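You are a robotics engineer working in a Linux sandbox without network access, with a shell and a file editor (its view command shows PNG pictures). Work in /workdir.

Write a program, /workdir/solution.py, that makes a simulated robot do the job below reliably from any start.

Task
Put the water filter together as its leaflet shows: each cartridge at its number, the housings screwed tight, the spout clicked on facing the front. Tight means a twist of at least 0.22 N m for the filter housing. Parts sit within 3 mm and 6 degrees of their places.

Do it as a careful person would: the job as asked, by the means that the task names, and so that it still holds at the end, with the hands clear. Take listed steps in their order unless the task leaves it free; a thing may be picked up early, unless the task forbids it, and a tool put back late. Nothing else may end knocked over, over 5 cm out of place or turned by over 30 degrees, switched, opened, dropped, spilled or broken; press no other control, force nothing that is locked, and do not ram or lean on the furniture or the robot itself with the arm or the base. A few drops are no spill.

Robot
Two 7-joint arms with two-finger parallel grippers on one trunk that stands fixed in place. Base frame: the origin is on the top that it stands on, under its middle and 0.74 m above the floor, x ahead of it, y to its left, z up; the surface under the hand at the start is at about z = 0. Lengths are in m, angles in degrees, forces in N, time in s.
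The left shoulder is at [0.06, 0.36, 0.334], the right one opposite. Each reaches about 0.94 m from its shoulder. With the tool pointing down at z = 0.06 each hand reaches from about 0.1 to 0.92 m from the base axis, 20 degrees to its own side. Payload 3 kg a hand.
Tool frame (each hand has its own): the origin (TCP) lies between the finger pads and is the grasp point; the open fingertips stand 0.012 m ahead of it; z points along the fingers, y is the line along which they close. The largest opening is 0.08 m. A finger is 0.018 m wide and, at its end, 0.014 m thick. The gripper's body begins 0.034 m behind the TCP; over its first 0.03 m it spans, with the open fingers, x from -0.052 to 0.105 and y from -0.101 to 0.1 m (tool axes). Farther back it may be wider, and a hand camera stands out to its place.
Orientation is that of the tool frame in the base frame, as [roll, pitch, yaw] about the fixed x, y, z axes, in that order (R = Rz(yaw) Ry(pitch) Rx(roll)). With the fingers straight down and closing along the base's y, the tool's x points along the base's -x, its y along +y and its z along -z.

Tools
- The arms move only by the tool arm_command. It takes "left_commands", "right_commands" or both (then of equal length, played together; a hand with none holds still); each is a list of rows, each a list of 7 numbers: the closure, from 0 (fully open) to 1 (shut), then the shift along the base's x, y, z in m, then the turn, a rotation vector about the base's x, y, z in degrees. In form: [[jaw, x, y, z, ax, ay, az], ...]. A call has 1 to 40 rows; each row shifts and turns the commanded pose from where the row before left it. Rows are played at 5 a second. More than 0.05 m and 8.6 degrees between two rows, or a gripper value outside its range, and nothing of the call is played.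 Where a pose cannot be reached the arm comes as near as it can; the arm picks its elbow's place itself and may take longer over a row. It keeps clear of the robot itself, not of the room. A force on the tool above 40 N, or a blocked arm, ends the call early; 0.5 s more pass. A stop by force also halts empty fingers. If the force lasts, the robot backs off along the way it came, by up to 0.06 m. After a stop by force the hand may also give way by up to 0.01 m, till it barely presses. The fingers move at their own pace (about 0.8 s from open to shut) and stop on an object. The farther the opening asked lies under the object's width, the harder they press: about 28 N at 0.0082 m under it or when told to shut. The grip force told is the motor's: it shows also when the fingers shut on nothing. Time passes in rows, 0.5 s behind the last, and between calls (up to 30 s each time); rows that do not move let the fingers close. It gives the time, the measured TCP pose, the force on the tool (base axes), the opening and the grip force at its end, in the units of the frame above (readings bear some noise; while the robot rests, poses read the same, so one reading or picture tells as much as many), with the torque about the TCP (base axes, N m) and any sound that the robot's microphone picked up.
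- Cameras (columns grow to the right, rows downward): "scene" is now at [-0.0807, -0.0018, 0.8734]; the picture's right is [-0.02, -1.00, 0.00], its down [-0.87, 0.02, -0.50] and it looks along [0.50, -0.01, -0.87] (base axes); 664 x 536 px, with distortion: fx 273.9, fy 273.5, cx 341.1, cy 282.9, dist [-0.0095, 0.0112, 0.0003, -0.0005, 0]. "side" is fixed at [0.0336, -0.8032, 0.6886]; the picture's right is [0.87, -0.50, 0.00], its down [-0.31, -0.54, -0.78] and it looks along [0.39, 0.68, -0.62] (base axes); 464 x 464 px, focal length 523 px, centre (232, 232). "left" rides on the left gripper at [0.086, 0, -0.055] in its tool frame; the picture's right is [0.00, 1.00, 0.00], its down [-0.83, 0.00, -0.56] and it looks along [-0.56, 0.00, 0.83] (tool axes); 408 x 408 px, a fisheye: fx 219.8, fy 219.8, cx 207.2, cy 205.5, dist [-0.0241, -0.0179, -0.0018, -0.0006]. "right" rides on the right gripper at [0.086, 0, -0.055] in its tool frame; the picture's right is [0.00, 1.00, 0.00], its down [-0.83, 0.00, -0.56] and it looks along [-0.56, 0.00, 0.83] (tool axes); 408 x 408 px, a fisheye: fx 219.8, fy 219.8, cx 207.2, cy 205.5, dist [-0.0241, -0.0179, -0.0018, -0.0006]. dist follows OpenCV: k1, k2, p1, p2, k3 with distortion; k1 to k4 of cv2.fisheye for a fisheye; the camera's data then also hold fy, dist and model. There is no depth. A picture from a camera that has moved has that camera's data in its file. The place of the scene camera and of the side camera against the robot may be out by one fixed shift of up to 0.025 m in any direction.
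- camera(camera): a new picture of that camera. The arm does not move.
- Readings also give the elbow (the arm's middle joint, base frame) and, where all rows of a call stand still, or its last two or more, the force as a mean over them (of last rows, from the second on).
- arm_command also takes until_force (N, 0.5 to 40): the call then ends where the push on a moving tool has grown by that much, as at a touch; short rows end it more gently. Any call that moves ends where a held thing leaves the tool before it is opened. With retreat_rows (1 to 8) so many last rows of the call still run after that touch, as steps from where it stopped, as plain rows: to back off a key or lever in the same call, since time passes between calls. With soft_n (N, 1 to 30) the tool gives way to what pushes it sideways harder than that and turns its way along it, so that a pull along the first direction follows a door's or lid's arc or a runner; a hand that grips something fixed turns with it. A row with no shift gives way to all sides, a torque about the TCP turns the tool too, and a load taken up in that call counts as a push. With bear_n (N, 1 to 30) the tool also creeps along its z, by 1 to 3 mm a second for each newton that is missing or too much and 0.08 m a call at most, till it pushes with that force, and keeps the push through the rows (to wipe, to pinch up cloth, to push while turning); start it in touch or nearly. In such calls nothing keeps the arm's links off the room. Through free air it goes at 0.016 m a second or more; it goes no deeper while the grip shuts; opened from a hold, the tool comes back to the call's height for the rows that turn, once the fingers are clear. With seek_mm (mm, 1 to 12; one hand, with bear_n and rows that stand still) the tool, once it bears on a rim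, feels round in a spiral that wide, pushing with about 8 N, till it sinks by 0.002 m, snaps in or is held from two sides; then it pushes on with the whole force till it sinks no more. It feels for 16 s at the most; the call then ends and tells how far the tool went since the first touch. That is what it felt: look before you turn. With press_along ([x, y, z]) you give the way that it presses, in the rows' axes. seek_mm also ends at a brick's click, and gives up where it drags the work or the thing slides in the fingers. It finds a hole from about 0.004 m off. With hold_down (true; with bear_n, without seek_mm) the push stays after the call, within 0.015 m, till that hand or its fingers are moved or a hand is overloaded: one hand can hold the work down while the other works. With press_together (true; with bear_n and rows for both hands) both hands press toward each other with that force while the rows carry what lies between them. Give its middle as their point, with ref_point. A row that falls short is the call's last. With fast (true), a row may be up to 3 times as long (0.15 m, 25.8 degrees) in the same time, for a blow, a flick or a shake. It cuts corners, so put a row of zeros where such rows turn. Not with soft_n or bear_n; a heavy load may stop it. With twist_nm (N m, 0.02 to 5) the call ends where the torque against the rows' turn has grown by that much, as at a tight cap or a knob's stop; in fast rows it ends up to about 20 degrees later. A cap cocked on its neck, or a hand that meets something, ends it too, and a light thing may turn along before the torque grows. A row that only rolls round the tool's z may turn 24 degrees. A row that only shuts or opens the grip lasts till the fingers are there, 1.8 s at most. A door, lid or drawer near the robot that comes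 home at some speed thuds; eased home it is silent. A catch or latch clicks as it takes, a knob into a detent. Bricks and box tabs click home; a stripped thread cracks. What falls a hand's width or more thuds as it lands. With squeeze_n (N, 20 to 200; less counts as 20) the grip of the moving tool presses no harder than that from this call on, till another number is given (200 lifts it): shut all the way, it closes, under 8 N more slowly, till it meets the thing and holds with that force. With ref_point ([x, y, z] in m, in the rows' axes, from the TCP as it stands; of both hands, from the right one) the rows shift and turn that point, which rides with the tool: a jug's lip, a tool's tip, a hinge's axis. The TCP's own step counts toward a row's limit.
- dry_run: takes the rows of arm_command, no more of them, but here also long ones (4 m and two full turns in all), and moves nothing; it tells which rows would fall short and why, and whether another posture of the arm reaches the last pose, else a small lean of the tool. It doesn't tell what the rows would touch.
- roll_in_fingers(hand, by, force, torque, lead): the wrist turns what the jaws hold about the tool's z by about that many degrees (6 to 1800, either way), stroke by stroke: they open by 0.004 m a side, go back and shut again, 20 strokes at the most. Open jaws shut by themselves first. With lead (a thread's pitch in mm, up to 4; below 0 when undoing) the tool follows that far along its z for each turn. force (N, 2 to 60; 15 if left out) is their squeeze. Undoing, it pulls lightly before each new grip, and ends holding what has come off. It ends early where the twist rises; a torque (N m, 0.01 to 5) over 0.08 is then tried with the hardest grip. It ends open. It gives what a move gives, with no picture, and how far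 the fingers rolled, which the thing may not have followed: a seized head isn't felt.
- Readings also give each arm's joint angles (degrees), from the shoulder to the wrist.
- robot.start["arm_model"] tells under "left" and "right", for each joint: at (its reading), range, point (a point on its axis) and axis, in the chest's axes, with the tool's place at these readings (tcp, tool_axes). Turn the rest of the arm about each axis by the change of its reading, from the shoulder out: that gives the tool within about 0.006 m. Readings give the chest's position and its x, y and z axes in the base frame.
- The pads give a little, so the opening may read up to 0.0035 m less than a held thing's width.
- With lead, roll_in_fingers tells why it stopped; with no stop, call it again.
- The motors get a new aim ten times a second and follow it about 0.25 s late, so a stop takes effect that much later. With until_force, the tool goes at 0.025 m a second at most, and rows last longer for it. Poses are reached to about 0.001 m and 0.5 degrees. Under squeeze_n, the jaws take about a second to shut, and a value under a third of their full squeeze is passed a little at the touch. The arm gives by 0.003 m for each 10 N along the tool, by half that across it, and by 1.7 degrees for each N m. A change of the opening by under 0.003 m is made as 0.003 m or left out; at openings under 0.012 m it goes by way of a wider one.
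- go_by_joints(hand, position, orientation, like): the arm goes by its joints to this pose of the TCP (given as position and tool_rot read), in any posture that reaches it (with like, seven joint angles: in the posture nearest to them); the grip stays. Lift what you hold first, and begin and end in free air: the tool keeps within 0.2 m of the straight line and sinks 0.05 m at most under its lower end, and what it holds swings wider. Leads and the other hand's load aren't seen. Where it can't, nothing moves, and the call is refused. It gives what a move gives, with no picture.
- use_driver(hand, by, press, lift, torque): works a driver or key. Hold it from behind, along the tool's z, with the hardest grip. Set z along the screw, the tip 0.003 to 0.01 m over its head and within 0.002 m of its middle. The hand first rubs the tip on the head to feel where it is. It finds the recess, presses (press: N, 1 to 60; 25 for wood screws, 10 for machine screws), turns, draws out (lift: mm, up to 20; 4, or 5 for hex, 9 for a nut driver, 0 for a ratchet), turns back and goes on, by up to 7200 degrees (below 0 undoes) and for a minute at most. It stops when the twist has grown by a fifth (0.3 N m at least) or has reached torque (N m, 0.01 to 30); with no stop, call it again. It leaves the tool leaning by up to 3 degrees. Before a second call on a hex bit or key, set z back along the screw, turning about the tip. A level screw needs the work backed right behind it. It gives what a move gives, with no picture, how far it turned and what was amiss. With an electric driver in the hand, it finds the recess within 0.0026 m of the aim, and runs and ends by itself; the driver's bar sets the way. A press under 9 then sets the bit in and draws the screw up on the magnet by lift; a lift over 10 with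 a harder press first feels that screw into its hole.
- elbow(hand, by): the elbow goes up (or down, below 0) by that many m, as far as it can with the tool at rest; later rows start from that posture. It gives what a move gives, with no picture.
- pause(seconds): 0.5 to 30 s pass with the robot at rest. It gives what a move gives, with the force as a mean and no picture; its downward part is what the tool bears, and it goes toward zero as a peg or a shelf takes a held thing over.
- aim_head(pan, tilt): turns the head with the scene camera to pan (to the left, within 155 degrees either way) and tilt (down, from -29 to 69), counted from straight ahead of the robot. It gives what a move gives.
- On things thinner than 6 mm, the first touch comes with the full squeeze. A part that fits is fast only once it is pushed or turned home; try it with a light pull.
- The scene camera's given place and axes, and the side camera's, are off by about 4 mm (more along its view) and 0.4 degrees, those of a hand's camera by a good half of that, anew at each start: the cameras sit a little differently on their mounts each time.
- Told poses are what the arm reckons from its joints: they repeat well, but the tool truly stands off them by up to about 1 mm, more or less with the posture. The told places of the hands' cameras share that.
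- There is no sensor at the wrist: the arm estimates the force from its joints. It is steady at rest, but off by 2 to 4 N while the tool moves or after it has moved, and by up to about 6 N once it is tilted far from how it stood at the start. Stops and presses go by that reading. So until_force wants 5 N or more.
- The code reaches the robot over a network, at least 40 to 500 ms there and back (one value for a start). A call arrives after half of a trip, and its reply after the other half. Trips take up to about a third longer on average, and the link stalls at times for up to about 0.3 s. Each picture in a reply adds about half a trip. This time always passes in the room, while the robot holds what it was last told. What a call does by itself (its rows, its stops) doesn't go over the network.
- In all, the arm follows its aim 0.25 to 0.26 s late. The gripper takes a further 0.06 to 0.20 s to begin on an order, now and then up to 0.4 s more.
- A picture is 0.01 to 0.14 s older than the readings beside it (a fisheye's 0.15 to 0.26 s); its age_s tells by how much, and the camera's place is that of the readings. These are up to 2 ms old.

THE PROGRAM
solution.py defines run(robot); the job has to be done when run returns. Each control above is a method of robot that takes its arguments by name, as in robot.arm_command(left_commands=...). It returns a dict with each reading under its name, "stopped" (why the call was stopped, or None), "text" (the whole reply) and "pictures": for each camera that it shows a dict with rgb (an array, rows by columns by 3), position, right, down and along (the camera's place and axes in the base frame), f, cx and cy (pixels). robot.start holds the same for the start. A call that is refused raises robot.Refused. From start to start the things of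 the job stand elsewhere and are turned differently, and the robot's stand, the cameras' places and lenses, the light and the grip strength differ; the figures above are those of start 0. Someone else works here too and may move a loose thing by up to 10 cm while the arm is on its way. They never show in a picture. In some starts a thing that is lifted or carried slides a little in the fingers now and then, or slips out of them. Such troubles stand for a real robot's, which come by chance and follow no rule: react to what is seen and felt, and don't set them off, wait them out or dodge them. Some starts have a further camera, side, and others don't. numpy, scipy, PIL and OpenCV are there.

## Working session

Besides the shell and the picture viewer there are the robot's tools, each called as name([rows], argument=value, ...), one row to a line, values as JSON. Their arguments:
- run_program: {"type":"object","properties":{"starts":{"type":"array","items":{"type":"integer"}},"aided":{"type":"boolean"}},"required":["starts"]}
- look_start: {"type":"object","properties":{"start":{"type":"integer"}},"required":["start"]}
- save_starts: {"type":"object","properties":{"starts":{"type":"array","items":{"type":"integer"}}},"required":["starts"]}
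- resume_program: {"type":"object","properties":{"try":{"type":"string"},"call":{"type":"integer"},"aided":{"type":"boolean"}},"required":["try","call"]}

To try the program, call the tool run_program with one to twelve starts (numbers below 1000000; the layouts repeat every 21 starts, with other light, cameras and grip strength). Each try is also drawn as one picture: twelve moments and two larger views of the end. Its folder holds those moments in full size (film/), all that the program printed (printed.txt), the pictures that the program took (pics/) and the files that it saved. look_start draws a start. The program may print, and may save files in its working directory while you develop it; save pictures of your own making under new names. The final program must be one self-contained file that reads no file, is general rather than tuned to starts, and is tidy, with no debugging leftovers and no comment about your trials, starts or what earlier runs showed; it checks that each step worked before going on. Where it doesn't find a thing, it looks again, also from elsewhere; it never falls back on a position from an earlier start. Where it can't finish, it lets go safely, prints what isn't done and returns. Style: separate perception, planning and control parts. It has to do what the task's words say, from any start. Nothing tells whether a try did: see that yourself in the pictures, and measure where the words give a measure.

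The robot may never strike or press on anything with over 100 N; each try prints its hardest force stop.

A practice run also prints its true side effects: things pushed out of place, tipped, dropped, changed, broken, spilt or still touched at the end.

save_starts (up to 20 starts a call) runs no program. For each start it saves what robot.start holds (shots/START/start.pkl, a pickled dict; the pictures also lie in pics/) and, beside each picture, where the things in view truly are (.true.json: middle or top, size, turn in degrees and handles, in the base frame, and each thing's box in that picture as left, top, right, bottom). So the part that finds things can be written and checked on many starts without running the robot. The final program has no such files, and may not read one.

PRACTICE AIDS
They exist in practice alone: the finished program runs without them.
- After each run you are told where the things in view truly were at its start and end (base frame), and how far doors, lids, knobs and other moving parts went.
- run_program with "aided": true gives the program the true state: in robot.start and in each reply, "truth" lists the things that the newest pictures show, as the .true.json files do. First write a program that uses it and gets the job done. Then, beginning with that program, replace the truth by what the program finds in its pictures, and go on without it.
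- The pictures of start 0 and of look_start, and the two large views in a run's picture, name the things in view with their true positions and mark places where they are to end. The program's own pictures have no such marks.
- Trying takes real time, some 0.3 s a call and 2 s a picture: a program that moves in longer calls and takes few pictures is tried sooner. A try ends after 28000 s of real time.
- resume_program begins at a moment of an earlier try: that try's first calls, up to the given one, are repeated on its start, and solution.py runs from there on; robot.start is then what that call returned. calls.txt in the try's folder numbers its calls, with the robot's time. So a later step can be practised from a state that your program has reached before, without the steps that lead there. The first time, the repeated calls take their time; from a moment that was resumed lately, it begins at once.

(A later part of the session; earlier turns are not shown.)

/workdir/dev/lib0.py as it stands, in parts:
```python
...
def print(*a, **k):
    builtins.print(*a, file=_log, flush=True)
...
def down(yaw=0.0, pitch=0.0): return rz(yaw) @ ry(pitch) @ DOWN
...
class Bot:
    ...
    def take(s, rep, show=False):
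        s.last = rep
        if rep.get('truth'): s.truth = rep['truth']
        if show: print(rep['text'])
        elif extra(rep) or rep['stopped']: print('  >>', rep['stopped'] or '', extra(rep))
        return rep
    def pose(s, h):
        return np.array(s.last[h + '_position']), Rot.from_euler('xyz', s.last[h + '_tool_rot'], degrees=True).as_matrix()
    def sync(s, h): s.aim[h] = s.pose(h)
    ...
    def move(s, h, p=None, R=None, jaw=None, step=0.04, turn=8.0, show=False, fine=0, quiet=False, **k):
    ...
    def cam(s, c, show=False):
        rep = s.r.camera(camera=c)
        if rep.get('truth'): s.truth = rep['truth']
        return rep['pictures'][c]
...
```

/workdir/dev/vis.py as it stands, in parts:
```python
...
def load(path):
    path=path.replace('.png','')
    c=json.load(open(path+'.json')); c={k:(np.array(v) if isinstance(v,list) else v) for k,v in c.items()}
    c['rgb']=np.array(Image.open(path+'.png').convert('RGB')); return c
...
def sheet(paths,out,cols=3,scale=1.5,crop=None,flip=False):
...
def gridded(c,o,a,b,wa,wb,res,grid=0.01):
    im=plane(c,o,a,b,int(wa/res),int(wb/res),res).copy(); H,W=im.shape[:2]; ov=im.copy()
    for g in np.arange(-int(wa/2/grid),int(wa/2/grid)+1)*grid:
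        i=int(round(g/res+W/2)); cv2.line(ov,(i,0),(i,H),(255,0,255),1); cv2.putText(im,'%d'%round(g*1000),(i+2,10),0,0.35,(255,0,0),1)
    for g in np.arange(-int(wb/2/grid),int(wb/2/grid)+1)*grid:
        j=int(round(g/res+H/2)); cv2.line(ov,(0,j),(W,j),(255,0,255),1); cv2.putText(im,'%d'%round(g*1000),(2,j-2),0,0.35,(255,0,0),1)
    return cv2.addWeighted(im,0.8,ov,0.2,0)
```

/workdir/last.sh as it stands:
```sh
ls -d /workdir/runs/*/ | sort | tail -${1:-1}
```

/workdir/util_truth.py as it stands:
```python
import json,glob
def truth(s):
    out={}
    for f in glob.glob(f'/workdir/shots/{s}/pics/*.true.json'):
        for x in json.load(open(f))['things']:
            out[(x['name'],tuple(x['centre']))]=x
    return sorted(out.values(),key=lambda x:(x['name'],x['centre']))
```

```bash
cd /workdir && python3 -c "
import pickle,numpy as np
from util_truth import truth
for s in range(24):
    st=pickle.load(open(f'shots/{s}/start.pkl','rb'))
    t=truth(s)
    z=[x['foot_top_z'][0] for x in t if 'cap' in x['name'] or 'cartr' in x['name']]
    print(s,set(z),st['chest position'],st['head pan, tilt'],list(st['pictures']),st['pictures']['scene']['position'],round(st['pictures']['scene']['f']),round(st['pictures']['left']['f']),st['pictures']['left']['rgb'].shape, st['left_position'], st['left_tool_rot'])
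"
mkdir -p src && cat > dev/kin.py <<'EOF'
import numpy as np
from scipy.spatial.transform import Rotation
class Arm:
    def __init__(self, side, start):
        m = start['arm_model'][side]
        o = np.array(start['chest position']); A = np.array(start['chest axes']).T
        ax = np.array(m['axis']) @ A.T
        self.axis = ax / np.linalg.norm(ax, axis=1, keepdims=True)
        self.point = np.array(m['point']) @ A.T + o
        self.at = np.array(m['at']); self.low, self.high = np.array(m['range']).T
        self.tool = np.eye(4); self.tool[:3, 3] = A @ m['tcp'] + o
        self.tool[:3, :3] = Rotation.from_matrix(A @ np.array(m['tool_axes']).T).as_matrix()
        K = np.cross(np.eye(3)[None], self.axis[:, None, :])
        self.K = K; self.K2 = K @ K
    def links(self, q):
        a = np.radians(np.atleast_2d(q) - self.at)[..., None, None]
        R = np.eye(3) + np.sin(a) * self.K + (1 - np.cos(a)) * self.K2
        T = np.zeros(R.shape[:2] + (4, 4)); T[..., :3, :3] = R; T[..., 3, 3] = 1
        T[..., :3, 3] = self.point - np.einsum('njab,jb->nja', R, self.point)
        for j in range(1, 7): T[:, j] = T[:, j - 1] @ T[:, j]
        return T
    def fk(self, q): return self.links(q)[:, 6] @ self.tool
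    def ik(self, goal, q, rounds=40, margin=3.0):
        q = np.array(np.atleast_2d(q), float); goal = np.broadcast_to(goal, (len(q), 4, 4))
        for k in range(rounds + 1):
            L = self.links(q); T = L[:, 6] @ self.tool
            e = np.c_[goal[:, :3, 3] - T[:, :3, 3], 0.3 * Rotation.from_matrix(goal[:, :3, :3] @ T[:, :3, :3].transpose(0, 2, 1)).as_rotvec()]
            err = np.linalg.norm(e, axis=1)
            if k == rounds or err.max() < 1e-4: break
            w = np.einsum('njab,jb->nja', L[..., :3, :3], self.axis)
            p = np.einsum('njab,jb->nja', L[..., :3, :3], self.point) + L[..., :3, 3]
            Jt = np.concatenate([np.cross(w, T[:, None, :3, 3] - p), 0.3 * w], -1)
            push = np.einsum('nja,na->nj', Jt, e)
            Jt = Jt * ~(((q <= self.low + margin) & (push < 0)) | ((q >= self.high - margin) & (push > 0)))[..., None]
            H = Jt.transpose(0, 2, 1) @ Jt + (1e-5 + 0.05 * err ** 2)[:, None, None] * np.eye(6)
            d = np.degrees(Jt @ np.linalg.solve(H, e[..., None]))[..., 0]
            d *= np.minimum(1, 25 / (np.abs(d).max(1, keepdims=True) + 1e-9))
            q = np.clip(q + d, self.low + margin, self.high - margin)
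        return q, err < 1e-3
def H(p, R):
    T = np.eye(4); T[:3, :3] = R; T[:3, 3] = p; return T
EOF
cat > /tmp/t.py <<'EOF'
import sys,pickle,time; sys.path.insert(0,'dev')
from kin import *
np.set_printoptions(precision=3,suppress=True,linewidth=160)
st=pickle.load(open('shots/0/start.pkl','rb')); s1=pickle.load(open('shots/5/start.pkl','rb'))
for h in ('left','right'):
    A=Arm(h,st); print(A.fk(s1[h+'_joint angles'])[0,:3,3], s1[h+'_position'])
A=Arm('right',st)
DOWN=np.diag([-1.,1,-1])
rng=np.random.default_rng(0)
for xy in [(0.205,-0.322),(0.044,-0.223),(0.115,-0.242),(0.097,-0.042)]:
    t=time.time()
    q0=rng.uniform(A.low,A.high,(300,7))
    q,ok=A.ik(H([*xy,0.015],DOWN),q0)
    print(xy,ok.sum(),time.time()-t)
    q=q[ok]; m=np.minimum(q-A.low,A.high-q).min(1); print(q[np.argsort(-m)[:4]],np.sort(m)[::-1][:4])
EOF
python3 /tmp/t.py
```

```text
0 {0.0} [-0.0001, 0.0001, 0.3339] [-1.3, 60.3] ['scene', 'right', 'left', 'side'] [-0.0807 -0.0018  0.8734] 274 220 (408, 408, 3) [0.5758, 0.2124, 0.3002] [-180.0, 0.0, -180.0]
1 {0.0} [-0.0, -0.0, 0.3339] [14.4, 63.8] ['scene', 'right', 'left', 'side'] [-0.0886  0.0183  0.8687] 272 220 (408, 408, 3) [0.4383, 0.53, 0.3616] [180.0, 0.0, 180.0]
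2 {0.0} [-0.0001, 0.0001, 0.3339] [9.4, 61.7] ['scene', 'right', 'left', 'side'] [-0.0839  0.0127  0.8715] 279 220 (408, 408, 3) [0.454, 0.3446, 0.3005] [-180.0, 0.0, 179.9]
3 {0.0} [0.0, 0.0001, 0.3339] [5.8, 65.4] ['scene', 'right', 'left', 'side'] [-0.0893  0.0071  0.8667] 280 220 (408, 408, 3) [0.5816, 0.3071, 0.2593] [-180.0, 0.0, 180.0]
4 {0.0} [-0.0001, -0.0, 0.3339] [2.3, 64.0] ['scene', 'right', 'left', 'side'] [-0.0866  0.003   0.8685] 290 220 (408, 408, 3) [0.6028, 0.3474, 0.313] [180.0, 0.0, -180.0]
5 {0.0} [-0.0001, -0.0, 0.334] [-0.7, 61.7] ['scene', 'right', 'left', 'side'] [-0.0829 -0.001   0.8715] 284 220 (408, 408, 3) [0.6176, 0.2889, 0.2806] [-180.0, 0.0, 180.0]
6 {0.0} [-0.0002, -0.0, 0.334] [-3.5, 60.4] ['scene', 'right', 'left', 'side'] [-0.0811 -0.0048  0.8733] 286 220 (408, 408, 3) [0.4989, 0.2867, 0.3564] [180.0, 0.0, 180.0]
7 {0.0} [-0.0001, 0.0, 0.3337] [8.2, 66.6] ['scene', 'right', 'left', 'side'] [-0.0915  0.0099  0.8653] 313 220 (408, 408, 3) [0.4506, 0.4836, 0.3612] [180.0, 0.0, 180.0]
8 {0.0} [-0.0, -0.0, 0.334] [3.1, 65.6] ['scene', 'right', 'left', 'side'] [-0.0894  0.0038  0.8664] 318 220 (408, 408, 3) [0.6103, 0.2413, 0.299] [180.0, 0.0, -180.0]
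9 {0.0} [0.0, -0.0001, 0.3342] [3.9, 62.3] ['scene', 'right', 'left', 'side'] [-0.084   0.0052  0.8707] 295 220 (408, 408, 3) [0.5237, 0.4063, 0.3521] [-180.0, 0.0, -179.9]
10 {0.0} [-0.0001, -0.0, 0.3341] [6.2, 63.5] ['scene', 'right', 'left', 'side'] [-0.0863  0.008   0.8691] 313 220 (408, 408, 3) [0.4869, 0.426, 0.3397] [-180.0, 0.0, 180.0]
11 {0.0} [-0.0, -0.0002, 0.334] [2.4, 63.8] ['scene', 'right', 'left', 'side'] [-0.0863  0.003   0.8688] 278 220 (408, 408, 3) [0.4749, 0.3782, 0.2939] [180.0, 0.0, 180.0]
12 {0.0} [-0.0, -0.0001, 0.3339] [-2.7, 61.8] ['scene', 'right', 'left', 'side'] [-0.0832 -0.0036  0.8714] 282 220 (408, 408, 3) [0.5276, 0.4157, 0.2658] [180.0, 0.0, 180.0]
13 {0.0} [0.0001, -0.0, 0.3339] [9.3, 65.3] ['scene', 'right', 'left', 'side'] [-0.0896  0.0114  0.8669] 330 220 (408, 408, 3) [0.5429, 0.3948, 0.2764] [179.9, 0.0, 179.9]
14 {0.0} [0.0001, -0.0, 0.3339] [0.7, 60.3] ['scene', 'right', 'left', 'side'] [-0.0807  0.001   0.8734] 302 220 (408, 408, 3) [0.5122, 0.326, 0.2608] [-180.0, 0.0, 179.9]
15 {0.0} [0.0001, 0.0, 0.334] [1.5, 66.0] ['scene', 'right', 'left', 'side'] [-0.0899  0.0018  0.8659] 264 220 (408, 408, 3) [0.5401, 0.416, 0.3463] [-180.0, 0.0, 180.0]
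16 {0.0} [0.0, 0.0001, 0.3339] [-1.3, 59.9] ['scene', 'right', 'left', 'side'] [-0.08   -0.0018  0.874 ] 267 220 (408, 408, 3) [0.6104, 0.2045, 0.3151] [-180.0, -0.2, 179.9]
17 {0.0} [0.0, 0.0001, 0.3339] [-1.2, 65.3] ['scene', 'right', 'left', 'side'] [-0.0888 -0.0015  0.8668] 303 220 (408, 408, 3) [0.4828, 0.3682, 0.3594] [-180.0, 0.0, -180.0]
18 {0.0} [0.0002, 0.0001, 0.3341] [-4.0, 60.5] ['scene', 'right', 'left', 'side'] [-0.0813 -0.0055  0.8731] 261 220 (408, 408, 3) [0.5517, 0.3004, 0.32] [-180.0, 0.0, -180.0]
19 {0.0} [-0.0, -0.0001, 0.3342] [1.1, 63.7] ['scene', 'right', 'left', 'side'] [-0.0861  0.0013  0.8689] 297 220 (408, 408, 3) [0.4562, 0.4832, 0.3617] [179.9, 0.1, -179.8]
20 {0.0} [-0.0002, 0.0001, 0.3339] [-4.9, 61.2] ['scene', 'right', 'left', 'side'] [-0.0824 -0.0067  0.8722] 262 220 (408, 408, 3) [0.5177, 0.3029, 0.3142] [180.0, 0.0, 179.9]
21 {0.0} [0.0, 0.0001, 0.334] [-7.9, 59.0] ['scene', 'right', 'left', 'side'] [-0.0795 -0.0112  0.8752] 278 220 (408, 408, 3) [0.5353, 0.2941, 0.2812] [179.9, -0.1, 179.9]
22 {0.0} [-0.0002, 0.0, 0.3338] [10.9, 63.2] ['scene', 'right', 'left', 'side'] [-0.0867  0.0141  0.8695] 281 220 (408, 408, 3) [0.4569, 0.5118, 0.3611] [180.0, 0.0, -179.9]
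23 {0.0} [0.0001, -0.0001, 0.334] [-3.1, 66.2] ['scene', 'right', 'left', 'side'] [-0.0903 -0.0037  0.8658] 302 220 (408, 408, 3) [0.5677, 0.3527, 0.2691] [180.0, 0.0, 180.0]
[0.618 0.288 0.281] [0.6176, 0.2889, 0.2806]
[ 0.633 -0.246  0.336] [0.6333, -0.2462, 0.3358]
(0.205, -0.322) 113 0.07957100868225098
[[  37.77    17.375   -7.302  167.372  154.738    5.1   -124.022]
 [  34.627   17.429   -5.909  166.914  157.446    4.608 -128.518]
 [  -5.2     17.431    5.851  166.903 -157.539    4.594 -202.006]
 [  40.927   17.339   -8.82   167.839  152.245    5.63  -119.852]] [6.628 6.554 6.461 6.161]
(0.044, -0.223) 75 0.08603811264038086
[[119.848  17.084  -7.907 168.824 158.042   6.201 -45.867]
 [120.109  17.082  -8.024 168.856 157.844   6.239 -45.522]
 [120.637  17.08   -8.263 168.922 157.446   6.315 -44.83 ]
 [121.075  17.078  -8.462 168.977 157.12    6.379 -44.261]] [5.176 5.144 5.078 5.023]
(0.115, -0.242) 91 0.09212398529052734
[[  88.469   16.909   -8.309  169.811  159.773    6.979  -79.392]
 [  88.661   16.909   -8.394  169.832  159.636    7.005  -79.145]
 [  88.84    16.909   -8.473  169.852  159.509    7.028  -78.916]
 [  41.015   16.91     8.482  169.861 -159.474    7.038 -151.244]] [4.189 4.168 4.148 4.139]
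(0.097, -0.042) 140 0.1024329662322998
[[-24.662 -33.874 129.006 156.551  88.861  25.678  20.898]
 [-18.624 -38.687 124.198 156.554  91.295  31.146  20.91 ]
 [-17.513 -39.731 123.351 156.565  91.772  32.295  20.954]
 [-16.141 -41.099 122.326 156.584  92.375  33.784  21.029]] [17.449 17.446 17.435 17.416]
```

```bash
cd /workdir && cat > dev/e9.py <<'EOF'
np.set_printoptions(precision=3,suppress=True,linewidth=160)
def run(robot):
    b = Bot(robot); L = 'left'; R = 'right'
    A = {h: Arm(h, robot.start) for h in (L, R)}
    def Q(h): return np.array(b.last[h + '_joint angles'])
    def go(h, q):
        T = A[h].fk(q)[0]; t0 = b.last['time_s']; q0 = Q(h)
        try:
            rep = b.take(robot.go_by_joints(hand=h, position=T[:3, 3].tolist(), orientation=Rot.from_matrix(T[:3, :3]).as_euler('xyz', degrees=True).tolist(), like=[float(v) for v in q]))
            b.sync(h)
            print('go', h, np.array(q), '->', Q(h), 'dq max', np.abs(q - q0).max().round(), 'dt', round(rep['time_s'] - t0, 2), 'err', (b.pose(h)[0] - T[:3, 3]) * 1000)
            return True
        except robot.Refused as e:
            print('refused', h, np.array(q), e); return False
    def solve(h, p, Rm, seed):
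        q, ok = A[h].ik(H(p, Rm), seed); 
        if not ok[0]: print('no ik', p)
        return q[0]
    def cart(h, p, Rm=None):
        q0 = Q(h); T0 = A[h].fk(q0)[0]; Rm = T0[:3, :3] if Rm is None else Rm
        q = q0
        for s in np.linspace(0, 1, 11)[1:]:
            w = Rot.from_matrix(Rm @ T0[:3, :3].T).as_rotvec()
            q = A[h].ik(H(T0[:3, 3] * (1 - s) + s * np.array(p), Rot.from_rotvec(w * s).as_matrix() @ T0[:3, :3]), q)[0][0]
        rep = b.move(h, p, Rm, quiet=True); print('cart', p, 'pred', q, 'got', Q(h), 'pos', b.pose(h)[0])
    def dry(h, d):
        print('dry', d, robot.dry_run(**{h + '_commands': [[0, *d, 0, 0, 0]]})['text'])
    for h in (L, R): b.move(h, [*b.pose(h)[0][:2], 0.40], quiet=True)
    go(L, solve(L, [0.40, 0.30, 0.35], down(0, 30), Q(L))); print(b.last['text']); b.cam(L)
    go(R, solve(R, [0.40, -0.30, 0.35], down(0, 30), Q(R))); b.cam(R); b.cam('scene')
    go(R, solve(R, [0.25, -0.15, 0.30], down(90, 0), Q(R))); b.cam(R)
    go(R, solve(R, [0.25, -0.10, 0.30], down(160, 0), Q(R))); b.cam(R)
    cart(R, [0.25, -0.10, 0.2]); cart(R, [0.4, -0.25, 0.2]); cart(R, [0.4, -0.25, 0.2], down(0, 0));  cart(R, [0.4, -0.25, 0.2], down(0, 35)); cart(R, [0.35, -0.35, 0.3], down(0, 0))
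    cap = min(b.T('cap'), key=lambda t: np.hypot(t['centre'][0] - 0.06, t['centre'][1] + 0.36))['centre']; print(cap)
    rng = np.random.default_rng(0)
    az = np.degrees(np.arctan2(cap[1] + 0.36, cap[0] - 0.06))
    for tilt in (0, 20, 35):
        for flip in (0, 180):
            Rm = down(az + flip, tilt if flip == 0 else -tilt)
            q, ok = A[R].ik(H([cap[0], cap[1], 0.015], Rm), rng.uniform(A[R].low, A[R].high, (300, 7)))
            q = q[ok]
            if not len(q): print('none', tilt, flip); continue
            m = np.minimum(q - A[R].low, A[R].high - q).min(1); q = q[np.argmax(m)]
            print('tilt', tilt, flip, 'grasp q', q, m.max())
            # path out along a slanted line
            T = A[R].fk(q)[0]; d = np.array([np.cos(np.radians(az)), np.sin(np.radians(az)), 0]) * 0.06 + [0, 0, 0.13]
            for s in np.linspace(0, 1, 8): qq = A[R].ik(H(T[:3, 3] + s * d, Rm), q if s == 0 else qq)[0][0]
            if go(R, qq):
                b.cam(R); b.cam('scene')
                for f in (0.5, 0.9): dry(R, (-d * f).tolist())
EOF
cat dev/lib0.py dev/kin.py dev/e9.py > solution.py
```

```text
(no output)
```

run_program(starts=[11,3], aided=true)

```text
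start 11: the program ran to its end; ended at 53 s after 46 calls; force stops 0; side effects: none; picture: runs/013_start11/film.png
truly, at the start (base frame, m): sealing ring middle [0.35, 0.232, 0.021], turned -82.0 degrees; sediment cartridge middle [0.465, 0.364, 0.048], turned -96.0 degrees; end cap middle [0.35, -0.35, 0.007], turned -36.0 degrees; sealing ring middle [0.422, 0.242, 0.021], turned -82.0 degrees; carbon cartridge middle [0.35, 0.391, 0.048], turned 123.0 degrees; end cap middle [0.259, -0.07, 0.007], turned 150.0 degrees; sealing ring middle [0.493, 0.252, 0.021], turned -82.0 degrees; block cartridge middle [0.384, 0.492, 0.048], turned 58.0 degrees; end cap middle [0.115, -0.242, 0.007], turned -143.0 degrees; filter housing middle [0.354, -0.225, 0.052], turned -120.0 degrees; filter housing middle [0.492, -0.257, 0.052], turned -72.0 degrees; filter housing middle [0.562, -0.164, 0.026], turned -177.0 degrees; filter spout middle [0.479, -0.016, 0.031], turned -158.0 degrees; seal rest middle [0.422, 0.242, 0.009], turned -82.0 degrees; water filter base middle [0.37, 0.007, 0.03], turned -90.0 degrees; filter leaflet middle [0.687, 0.154, 0.133], turned -90.0 degrees
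truly, at the end (base frame, m): sealing ring middle [0.35, 0.232, 0.021], turned -82.0 degrees; sediment cartridge middle [0.465, 0.364, 0.048], turned -96.0 degrees; end cap middle [0.35, -0.35, 0.007], turned -36.0 degrees; sealing ring middle [0.422, 0.242, 0.021], turned -82.0 degrees; carbon cartridge middle [0.35, 0.391, 0.048], turned 123.0 degrees; end cap middle [0.259, -0.07, 0.007], turned 150.0 degrees; sealing ring middle [0.493, 0.252, 0.021], turned -82.0 degrees; block cartridge middle [0.384, 0.492, 0.048], turned 58.0 degrees; end cap middle [0.115, -0.242, 0.007], turned -143.0 degrees; filter housing middle [0.295, -0.253, 0.026], turned -64.0 degrees; filter housing middle [0.492, -0.257, 0.052], turned -72.0 degrees; filter housing middle [0.562, -0.164, 0.026], turned -177.0 degrees; filter spout middle [0.479, -0.016, 0.031], turned -158.0 degrees; water filter base middle [0.37, 0.007, 0.03], turned -90.0 degrees; seal rest middle [0.422, 0.242, 0.009], turned -82.0 degrees; filter leaflet middle [0.687, 0.154, 0.133], turned -90.0 degrees

start 3: the program ran to its end; ended at 48 s after 34 calls; force stops 0; side effects: none; picture: runs/013_start3/film.png
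truly, at the start (base frame, m): sealing ring middle [0.269, 0.235, 0.021], turned -93.0 degrees; sediment cartridge middle [0.413, 0.331, 0.048], turned 11.0 degrees; end cap middle [0.044, -0.223, 0.007], turned 152.0 degrees; sealing ring middle [0.341, 0.231, 0.021], turned -93.0 degrees; carbon cartridge middle [0.302, 0.325, 0.048], turned -59.0 degrees; end cap middle [0.123, -0.11, 0.007], turned -20.0 degrees; sealing ring middle [0.413, 0.227, 0.021], turned -93.0 degrees; block cartridge middle [0.288, 0.446, 0.048], turned -33.0 degrees; end cap middle [0.4, -0.336, 0.007], turned -166.0 degrees; filter housing middle [0.227, -0.272, 0.026], turned 55.0 degrees; filter housing middle [0.346, -0.267, 0.052], turned -94.0 degrees; filter housing middle [0.448, -0.231, 0.026], turned -147.0 degrees; filter spout middle [0.403, -0.076, 0.031], turned 172.0 degrees; filter leaflet middle [0.578, 0.09, 0.133], turned -86.0 degrees; seal rest middle [0.341, 0.231, 0.009], turned -93.0 degrees
truly, at the end (base frame, m): sealing ring middle [0.269, 0.235, 0.021], turned -93.0 degrees; sediment cartridge middle [0.413, 0.331, 0.048], turned 11.0 degrees; end cap middle [0.044, -0.223, 0.007], turned 152.0 degrees; sealing ring middle [0.341, 0.231, 0.021], turned -93.0 degrees; carbon cartridge middle [0.302, 0.325, 0.048], turned -59.0 degrees; end cap middle [0.123, -0.11, 0.007], turned -20.0 degrees; sealing ring middle [0.413, 0.227, 0.021], turned -93.0 degrees; block cartridge middle [0.288, 0.446, 0.048], turned -33.0 degrees; end cap middle [0.4, -0.336, 0.007], turned -166.0 degrees; filter housing middle [0.227, -0.272, 0.026], turned 55.0 degrees; filter housing middle [0.346, -0.267, 0.052], turned -94.0 degrees; filter housing middle [0.448, -0.231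, 0.026], turned -147.0 degrees; filter spout middle [0.403, -0.076, 0.031], turned 172.0 degrees; water filter base middle [0.27, 0.007, 0.03], turned -90.0 degrees; seal rest middle [0.341, 0.231, 0.009], turned -93.0 degrees; filter leaflet middle [0.578, 0.09, 0.133], turned -86.0 degrees
```

```bash
cd /workdir; for d in $(./last.sh 2); do echo $d; ls -la --time-style=full-iso $d | head; cat $d/log.txt; done
```

```text
bash: ./last.sh: Permission denied
```

```bash
cd /workdir && chmod +x last.sh; for d in $(./last.sh 2); do echo $d; ls -la --time-style=full-iso $d | head -12; cat $d/log.txt; done
```

```text
/workdir/runs/013_start11/
total 1120
drwxr-xr-x  4 agent agent    4096 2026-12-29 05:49:42.962640350 +0000 .
drwxr-xr-x 14 agent agent    4096 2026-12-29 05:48:51.186638166 +0000 ..
-rw-r--r--  1 agent agent     871 1970-01-01 00:00:00.000000000 +0000 calls.txt
drwxr-xr-x  2 agent agent    4096 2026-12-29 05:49:42.886640347 +0000 film
-rw-r--r--  1 agent agent 1103235 1970-01-01 00:00:00.000000000 +0000 film.png
-rw-r--r--  1 agent agent    6623 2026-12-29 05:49:37.370640114 +0000 log.txt
drwxr-xr-x  2 agent agent    4096 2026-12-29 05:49:37.053081005 +0000 pics
-rw-r--r--  1 agent agent       0 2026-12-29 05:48:51.312613009 +0000 printed.txt
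-rw-r--r--  1 agent agent    9515 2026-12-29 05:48:50.938118261 +0000 solution.py
go left [ -0.346 -16.835   7.323 131.655   5.187  94.942   5.174] -> [  0.3 -16.9   6.7 131.8   5.1  94.8   5. ] dq max 24.0 dt 1.4 err [-0.1   -0.3   -0.499]
time_s: 3.7
left_position: [0.3999, 0.2997, 0.3495]
left_tool_rot: [-179.8, -29.9, 179.7]
left_ft_force: [-0.7, -1.7, 0.5]
left_moment: [0.26, 0.0, 0.07]
left_finger_gap: 0.08
left_grip_force: 0.0
left_joint angles: [0.3, -16.9, 6.7, 131.8, 5.1, 94.8, 5.0]
left_elbow: [0.0462, 0.3499, 0.6599]
right_position: [0.5489, -0.108, 0.3998]
right_tool_rot: [-180.0, 0.0, -180.0]
right_ft_force: [-0.3, 1.1, -0.7]
right_moment: [0.0, -0.19, -0.18]
right_finger_gap: 0.08
right_grip_force: 0.1
right_joint angles: [21.5, -1.9, 5.6, 110.8, 0.2, 71.2, 27.1]
right_elbow: [0.1231, -0.3261, 0.6532]
chest position: [-0.0, -0.0002, 0.334]
chest axes: [[1.0, -0.0001, 0.0], [0.0001, 1.0, 0.0], [0.0, 0.0, 1.0]]
head pan, tilt: [2.4, 63.8]
go right [ 11.544 -16.723  -3.569 131.69    3.167  94.715   7.822] -> [ 12.9 -16.8  -4.8 131.7   2.9  94.6   8. ] dq max 24.0 dt 1.6 err [ 0.218 -0.107  0.096]
go right [ 42.439 -49.416   5.45  165.439   4.595  63.924 -46.032] -> [ 42.9 -49.4   5.  165.4   4.2  63.9 -45.6] dq max 54.0 dt 2.5 err [-0.197  0.102  0.103]
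go right [  61.175  -40.076   -7.224  160.058   -5.38    59.904 -101.661] -> [  61.1  -40.    -7.2  160.    -5.3   60.1 -101.9] dq max 56.0 dt 2.2 err [-0.1 -0.2 -0.4]
cart [0.25, -0.1, 0.2] pred [  61.091  -27.541   -8.602  168.031   -6.192   39.628 -101.898] got [  60.9  -27.8   -8.4  168.1   -6.1   39.8 -101.8] pos [ 0.25  -0.1    0.201]
cart [0.4, -0.25, 0.2] pred [  44.336  -22.537  -29.251  161.683  -17.239   39.674 -129.517] got [  44.1  -22.6  -29.1  161.8  -16.9   39.7 -130. ] pos [ 0.4   -0.251  0.2  ]
cart [0.4, -0.25, 0.2] pred [ 17.96  -20.214  -0.005 162.265  -0.015  37.95   17.963] got [ 16.9 -20.3   1.1 162.1   0.6  38.2  18.2] pos [ 0.4   -0.25   0.201]
cart [0.4, -0.25, 0.2] pred [ 17.394  -0.165  -3.527 138.301   8.123  76.207   9.49 ] got [ 17.1  -0.1  -3.1 138.2   7.9  76.4  10. ] pos [ 0.4  -0.25  0.2 ]
cart [0.35, -0.35, 0.3] pred [  8.781 -47.777  -6.756 164.515  -5.614  63.175   6.771] got [  9.8 -47.8  -7.8 164.4  -6.6  63.4   7.9] pos [ 0.349 -0.35   0.3  ]
[0.115, -0.242, 0.007]
tilt 0 0 grasp q [  88.735   16.937   -8.405  169.809  159.578    7.014 -144.044] 4.191219136571277
go right [ -57.762   15.052  132.42   163.893  156.256  -28.446 -148.215] -> [ -54.5   16.4  130.2  164.4  153.5  -28.9 -144.8] dq max 163.0 dt 4.8 err [-0.067 -0.195 -0.212]
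dry [-0.012673947516875358, -0.027191378308932576, -0.065] right hand would fall short: row 1 (row 1: the arm would meet the robot's body; short by 0.045 m and 0.0 degrees; no clear posture reaches the last pose from here; it does with the tool turned by [-27.0, 13.0, 0.0] degrees about the base axes)
dry [-0.022813105530375646, -0.04894448095607864, -0.117] right hand would fall short: row 1 (row 1: the arm would meet the robot's body; short by 0.102 m and 0.0 degrees; no clear posture reaches the last pose from here)
tilt 0 180 grasp q [ 88.697  16.937  -8.369 169.802 159.642   7.005  35.889] 4.197916451706675
go right [-57.742  15.054 132.43  163.896 156.257 -28.446  31.815] -> [-57.9  15.  132.2 163.8 156.6 -28.4  31.1] dq max 177.0 dt 5.4 err [ 0.433  0.105 -0.412]
dry [-0.012673947516875358, -0.027191378308932576, -0.065] right hand would fall short: row 1 (row 1: the arm would meet the robot's body; short by 0.042 m and 0.0 degrees; no clear posture reaches the last pose from here; it does with the tool turned by [-6.0, -14.0, 0.0] degrees about the base axes)
dry [-0.022813105530375646, -0.04894448095607864, -0.117] right hand would fall short: row 1 (row 1: the arm would meet the robot's body; short by 0.1 m and 0.0 degrees; no clear posture reaches the last pose from here; it does with the tool turned by [-28.0, -10.0, 0.0] degrees about the base axes)
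tilt 20 0 grasp q [  50.562   30.332   22.735  156.866  149.229  -17.236 -141.412] 14.771411775401674
go right [  14.799   13.117   56.093  157.426  161.     -30.    -155.848] -> [  11.    14.2   60.5  157.8  158.5  -30.4 -152.8] dq max 187.0 dt 5.6 err [0.618 0.02  0.399]
dry [-0.012673947516875358, -0.027191378308932576, -0.065] right hand would fall short: row 1 (row 1: the arm would meet the robot's body; short by 0.046 m and 0.0 degrees; no clear posture reaches the last pose from here; it does with the tool turned by [-27.0, 13.0, 0.0] degrees about the base axes)
dry [-0.022813105530375646, -0.04894448095607864, -0.117] right hand would fall short: row 1 (row 1: the arm would meet the robot's body; short by 0.103 m and 0.0 degrees; no clear posture reaches the last pose from here)
tilt 20 180 grasp q [ 48.44   30.6    25.77  157.553 145.13  -17.623  43.606] 15.37687193583724
go right [ 14.797  13.12   56.12  157.429 161.    -30.     24.177] -> [ 14.5  13.1  56.4 157.5 161.  -30.1  24.1] dq max 177.0 dt 5.4 err [ 0.115 -0.281  0.399]
dry [-0.012673947516875358, -0.027191378308932576, -0.065] every row is in reach
dry [-0.022813105530375646, -0.04894448095607864, -0.117] right hand would fall short: row 1 (row 1: the arm would meet the robot's body; short by 0.059 m and 0.0 degrees; no clear posture reaches the last pose from here; it does with the tool turned by [-27.0, 13.0, 0.0] degrees about the base axes)
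tilt 35 0 grasp q [  4.573 -89.15  118.992 167.985  91.171 105.83  -52.131] 6.014712633078034
go right [ -5.072 -95.528  89.214 161.487  61.131 115.725 -59.818] -> [ -4.2 -85.3  87.6 162.6  58.1 107.2 -55.3] dq max 146.0 dt 4.4 err [ 0.154 -0.082  0.001]
dry [-0.012673947516875358, -0.027191378308932576, -0.065] every row is in reach
dry [-0.022813105530375646, -0.04894448095607864, -0.117] right hand would fall short: row 1 (row 1: the arm would meet the robot's body; short by 0.032 m and 0.0 degrees; no clear posture reaches the last pose from here; it does with the tool turned by [-13.0, -3.0, 6.0] degrees about the base axes)
tilt 35 180 grasp q [ -53.43    87.147   61.351  168.001  -90.325  103.654 -127.796] 5.999418433193085
go right [ -45.012   93.032   91.133  161.738  -60.454  113.651 -121.204] -> [ -45.3   90.9   91.5  162.1  -60.   111.8 -122.1] dq max 178.0 dt 6.4 err [-0.048  0.119 -0.299]
dry [-0.012673947516875358, -0.027191378308932576, -0.065] every row is in reach
dry [-0.022813105530375646, -0.04894448095607864, -0.117] right hand would fall short: row 1 (row 1: the arm would meet the robot's body; short by 0.043 m and 0.0 degrees; no clear posture reaches the last pose from here; it does with the tool turned by [5.0, 11.0, -9.0] degrees about the base axes)
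/workdir/runs/013_start3/
total 1096
drwxr-xr-x  4 agent agent    4096 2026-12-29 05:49:34.994640014 +0000 .
drwxr-xr-x 14 agent agent    4096 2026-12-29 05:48:51.186638166 +0000 ..
-rw-r--r--  1 agent agent     592 1970-01-01 00:00:00.000000000 +0000 calls.txt
drwxr-xr-x  2 agent agent    4096 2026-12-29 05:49:34.954640012 +0000 film
-rw-r--r--  1 agent agent 1079445 1970-01-01 00:00:00.000000000 +0000 film.png
-rw-r--r--  1 agent agent    5089 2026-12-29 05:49:29.486639782 +0000 log.txt
drwxr-xr-x  2 agent agent    4096 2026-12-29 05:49:27.838177124 +0000 pics
-rw-r--r--  1 agent agent       0 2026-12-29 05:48:51.590638183 +0000 printed.txt
-rw-r--r--  1 agent agent    9515 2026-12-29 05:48:51.201173289 +0000 solution.py
go left [  4.759 -16.715   2.666 131.672   4.329  94.833   6.319] -> [  4.8 -16.9   2.5 131.8   4.5  94.7   6.4] dq max 24.0 dt 1.5 err [-0.3   -0.     0.201]
time_s: 4.5
left_position: [0.3997, 0.3, 0.3502]
left_tool_rot: [-179.8, -29.9, -179.9]
left_ft_force: [2.5, 1.0, -0.4]
left_moment: [0.05, 0.1, -0.05]
left_finger_gap: 0.08
left_grip_force: 0.0
left_joint angles: [4.8, -16.9, 2.5, 131.8, 4.5, 94.7, 6.4]
left_elbow: [0.047, 0.3572, 0.66]
right_position: [0.6484, -0.2189, 0.4002]
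right_tool_rot: [180.0, 0.0, -180.0]
right_ft_force: [-0.7, -0.7, 0.1]
right_moment: [0.08, -0.04, 0.04]
right_finger_gap: 0.08
right_grip_force: 0.0
right_joint angles: [8.8, 7.9, 5.0, 98.4, -0.7, 73.7, 13.9]
right_elbow: [0.182, -0.334, 0.636]
chest position: [0.0, 0.0001, 0.3339]
chest axes: [[1.0, 0.0001, 0.0], [-0.0001, 1.0, 0.0], [0.0, 0.0, 1.0]]
head pan, tilt: [5.8, 65.4]
go right [  4.824 -16.722   2.574 131.67    4.294  94.847   6.321] -> [  5.8 -16.9   1.7 131.9   4.2  94.6   6.3] dq max 33.0 dt 2.2 err [ 0.002 -0.198 -0.007]
go right [ 37.227 -49.999  10.571 165.356   8.961  64.434 -49.818] -> [ 38.2 -50.1   9.7 165.6   8.2  64.1 -49.2] dq max 56.0 dt 2.9 err [0.007 0.001 0.407]
go right [  55.946  -39.867   -2.099  160.127   -1.56    59.73  -104.871] -> [  56.1  -39.8   -2.1  160.1   -1.7   59.8 -104.7] dq max 56.0 dt 2.6 err [-0.1  0.4 -0.2]
cart [0.25, -0.1, 0.2] pred [  56.007  -27.439   -2.557  168.186   -2.059   39.354 -104.711] got [  56.   -27.7   -2.6  168.4   -2.1   39.4 -104.5] pos [ 0.249 -0.101  0.2  ]
cart [0.4, -0.25, 0.2] pred [  38.846  -21.672  -23.218  161.954  -13.666   38.921 -131.998] got [  38.8  -21.7  -23.4  162.   -13.6   38.9 -132.3] pos [ 0.4   -0.251  0.2  ]
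cart [0.4, -0.25, 0.2] pred [ 13.12  -20.32    5.314 162.269   2.989  38.008  15.757] got [ 12.7 -20.4   5.8 162.2   3.1  38.3  15.8] pos [ 0.4  -0.25  0.2 ]
cart [0.4, -0.25, 0.2] pred [ 12.211  -0.197   1.613 138.321   8.116  76.222   9.454] got [ 12.1  -0.3   1.8 138.4   7.9  76.2   9.4] pos [ 0.4   -0.251  0.2  ]
cart [0.35, -0.35, 0.3] pred [  5.047 -47.573  -3.105 164.561  -2.574  62.993   4.129] got [  4.9 -47.7  -3.  164.7  -2.4  62.9   4.1] pos [ 0.349 -0.35   0.3  ]
[0.044, -0.223, 0.007]
tilt 0 0 grasp q [ 119.816   17.088   -7.903  168.834  158.083    6.212 -142.596] 5.1655094231958
go right [ -22.224   14.588  128.421  162.651  155.747  -28.702 -147.977] -> [ -16.1   17.4  124.4  163.6  150.   -29.8 -140.6] dq max 158.0 dt 4.7 err [ 0.148 -0.024 -0.12 ]
dry [0.0034799972812531877, -0.029797476720730402, -0.065] right hand would fall short: row 1 (row 1: the arm would meet the robot's body; short by 0.043 m and 0.0 degrees; no clear posture reaches the last pose from here; it does with the tool turned by [-19.0, -24.0, 0.0] degrees about the base axes)
dry [0.006263995106255738, -0.05363545809731472, -0.117] right hand would fall short: row 1 (row 1: the arm would meet the robot's body; short by 0.101 m and 0.0 degrees; no clear posture reaches the last pose from here)
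tilt 0 180 grasp q [120.163  17.088  -8.029 168.86  157.842   6.246  37.868] 5.139507253762588
go right [-22.143  14.581 128.379 162.637 155.744 -28.704  32.062] -> [-20.3  15.1 126.8 162.7 154.7 -29.   33.1] dq max 173.0 dt 6.3 err [0.048 0.276 0.08 ]
dry [0.0034799972812531877, -0.029797476720730402, -0.065] right hand would fall short: row 1 (row 1: the arm would meet the robot's body; short by 0.042 m and 0.0 degrees; another posture of the arm reaches the last pose)
dry [0.006263995106255738, -0.05363545809731472, -0.117] right hand would fall short: row 1 (row 1: the arm would meet the robot's body; short by 0.097 m and 0.0 degrees; no clear posture reaches the last pose from here; it does with the tool turned by [-15.0, -2.0, 0.0] degrees about the base axes)
tilt 20 0 grasp q [-102.839  -31.352 -151.167  156.917  141.905  -19.204 -133.134] 12.832691364986658
refused right [-131.538  -13.36  -126.02   156.481  161.     -30.    -156.064] it found no way there; nothing moved
tilt 20 180 grasp q [ 117.787   31.672  -30.947  157.448 -139.096  -19.617  -50.173] 13.383453756654717
go right [ 144.808   13.364  -53.952  156.475 -161.     -30.     -23.946] -> [ 142.2   12.5  -51.1  156.4 -162.5  -29.7  -22.1] dq max 316.0 dt 10.3 err [ 0.132 -0.099  0.1  ]
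dry [0.0034799972812531877, -0.029797476720730402, -0.065] every row is in reach
dry [0.006263995106255738, -0.05363545809731472, -0.117] right hand would fall short: row 1 (row 1: the arm would meet the robot's body; short by 0.038 m and 0.0 degrees; no clear posture reaches the last pose from here; it does with the tool turned by [-15.0, -2.0, 0.0] degrees about the base axes)
tilt 35 0 grasp q [ 34.033 -88.419 118.03  166.819  89.717 104.403 -52.566] 7.181379021795323
refused right [ 25.259 -93.744  88.943 160.38   60.679 114.197 -59.183] it found no way there; nothing moved
tilt 35 180 grasp q [ -22.157   91.142   61.485  166.822  -90.893  107.284 -127.424] 7.177559950203857
refused right [ -11.827   96.      90.783  160.174  -61.297  116.027 -119.855] it found no way there; nothing moved
```

View /workdir/runs/013_start11/film.png

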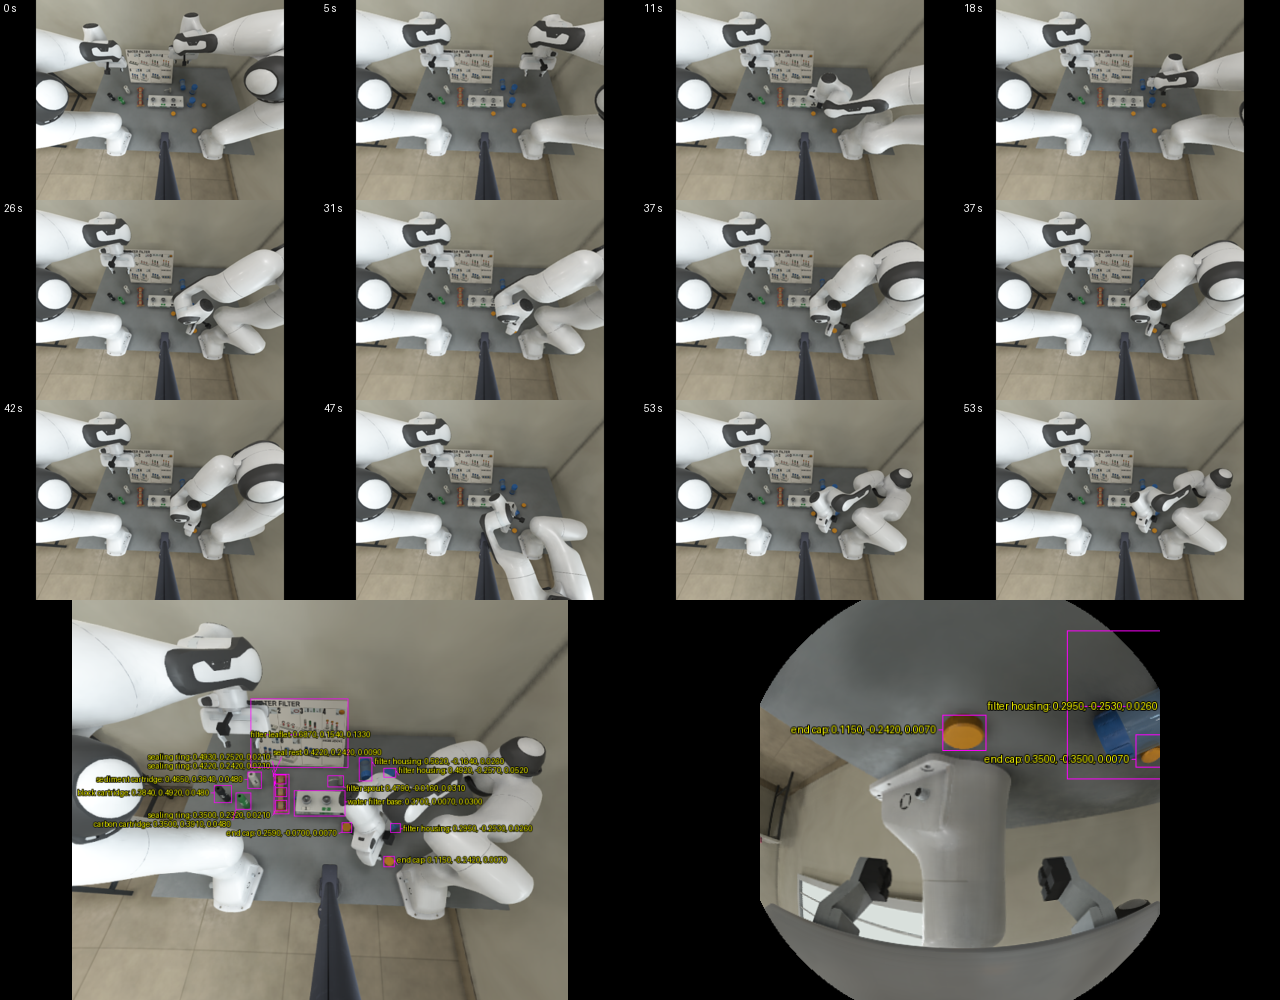

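```bash
cd /workdir && ls runs/013_start3/pics | grep png; python3 -c "
import sys; sys.path.insert(0,'dev')
from vis import *
import glob
p=sorted(glob.glob('runs/013_start3/pics/*.png')); p=[x for x in p if '000_' not in x and 'scene' not in x][:6]
sheet(p,'v/a.png',cols=3,scale=1.3)"
```

```text
000_left.png
000_right.png
000_scene.png
000_side.png
004_left.png
007_right.png
008_scene.png
010_right.png
012_right.png
022_right.png
023_scene.png
028_right.png
029_scene.png
035_right.png
036_scene.png
```

View /workdir/v/a.png

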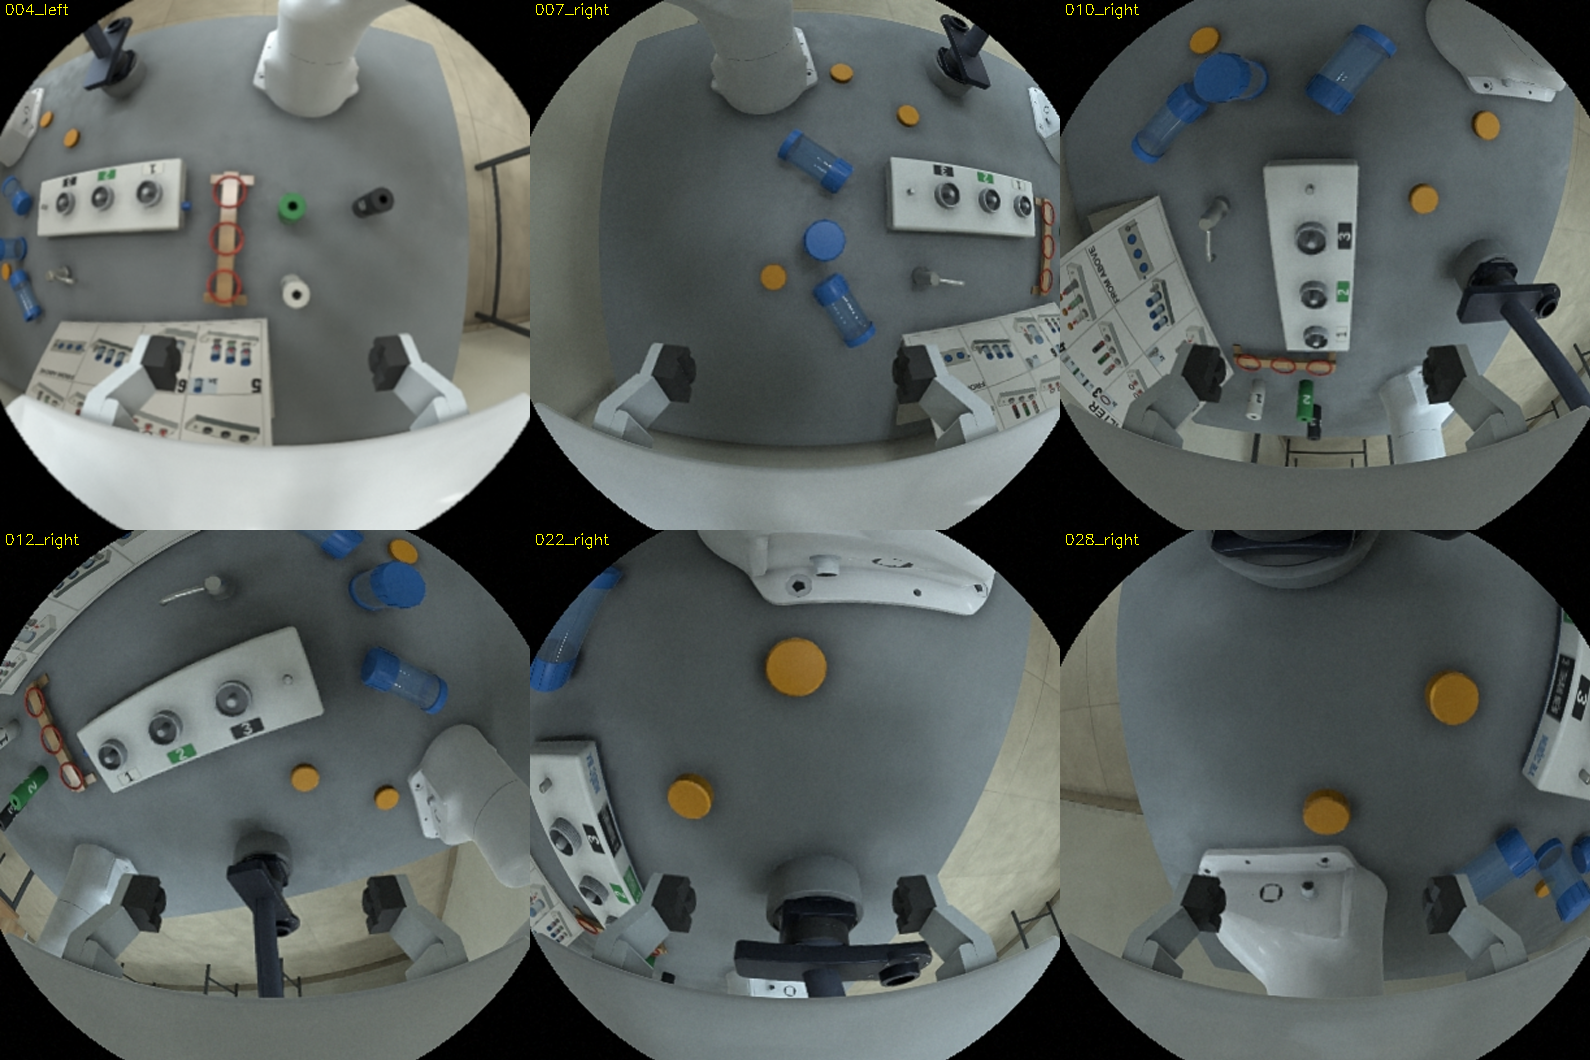

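```bash
cd /workdir && python3 -c "
import sys; sys.path.insert(0,'dev')
from vis import *
cs=[load('runs/013_start3/pics/'+n) for n in ('004_left','007_right','010_right','012_right','022_right')]
ims=[]
for c in cs[:4]:
    d=np.array([0,0,0.1])-c['position']; a=np.cross([0,0,1],d); a/=np.linalg.norm(a); print(a)
    ims.append(gridded(c,[0,0,0.15],-a,[0,0,-1],0.24,0.40,0.0007,0.02))
sheet(ims,'v/a.png',cols=4,scale=1.1)"
```

```text
[ 0.64701547 -0.76247687  0.        ]
[-0.64861937 -0.76111294  0.        ]
[-0.68670059 -0.72694037  0.        ]
[-0.36344087 -0.93161727  0.        ]
```

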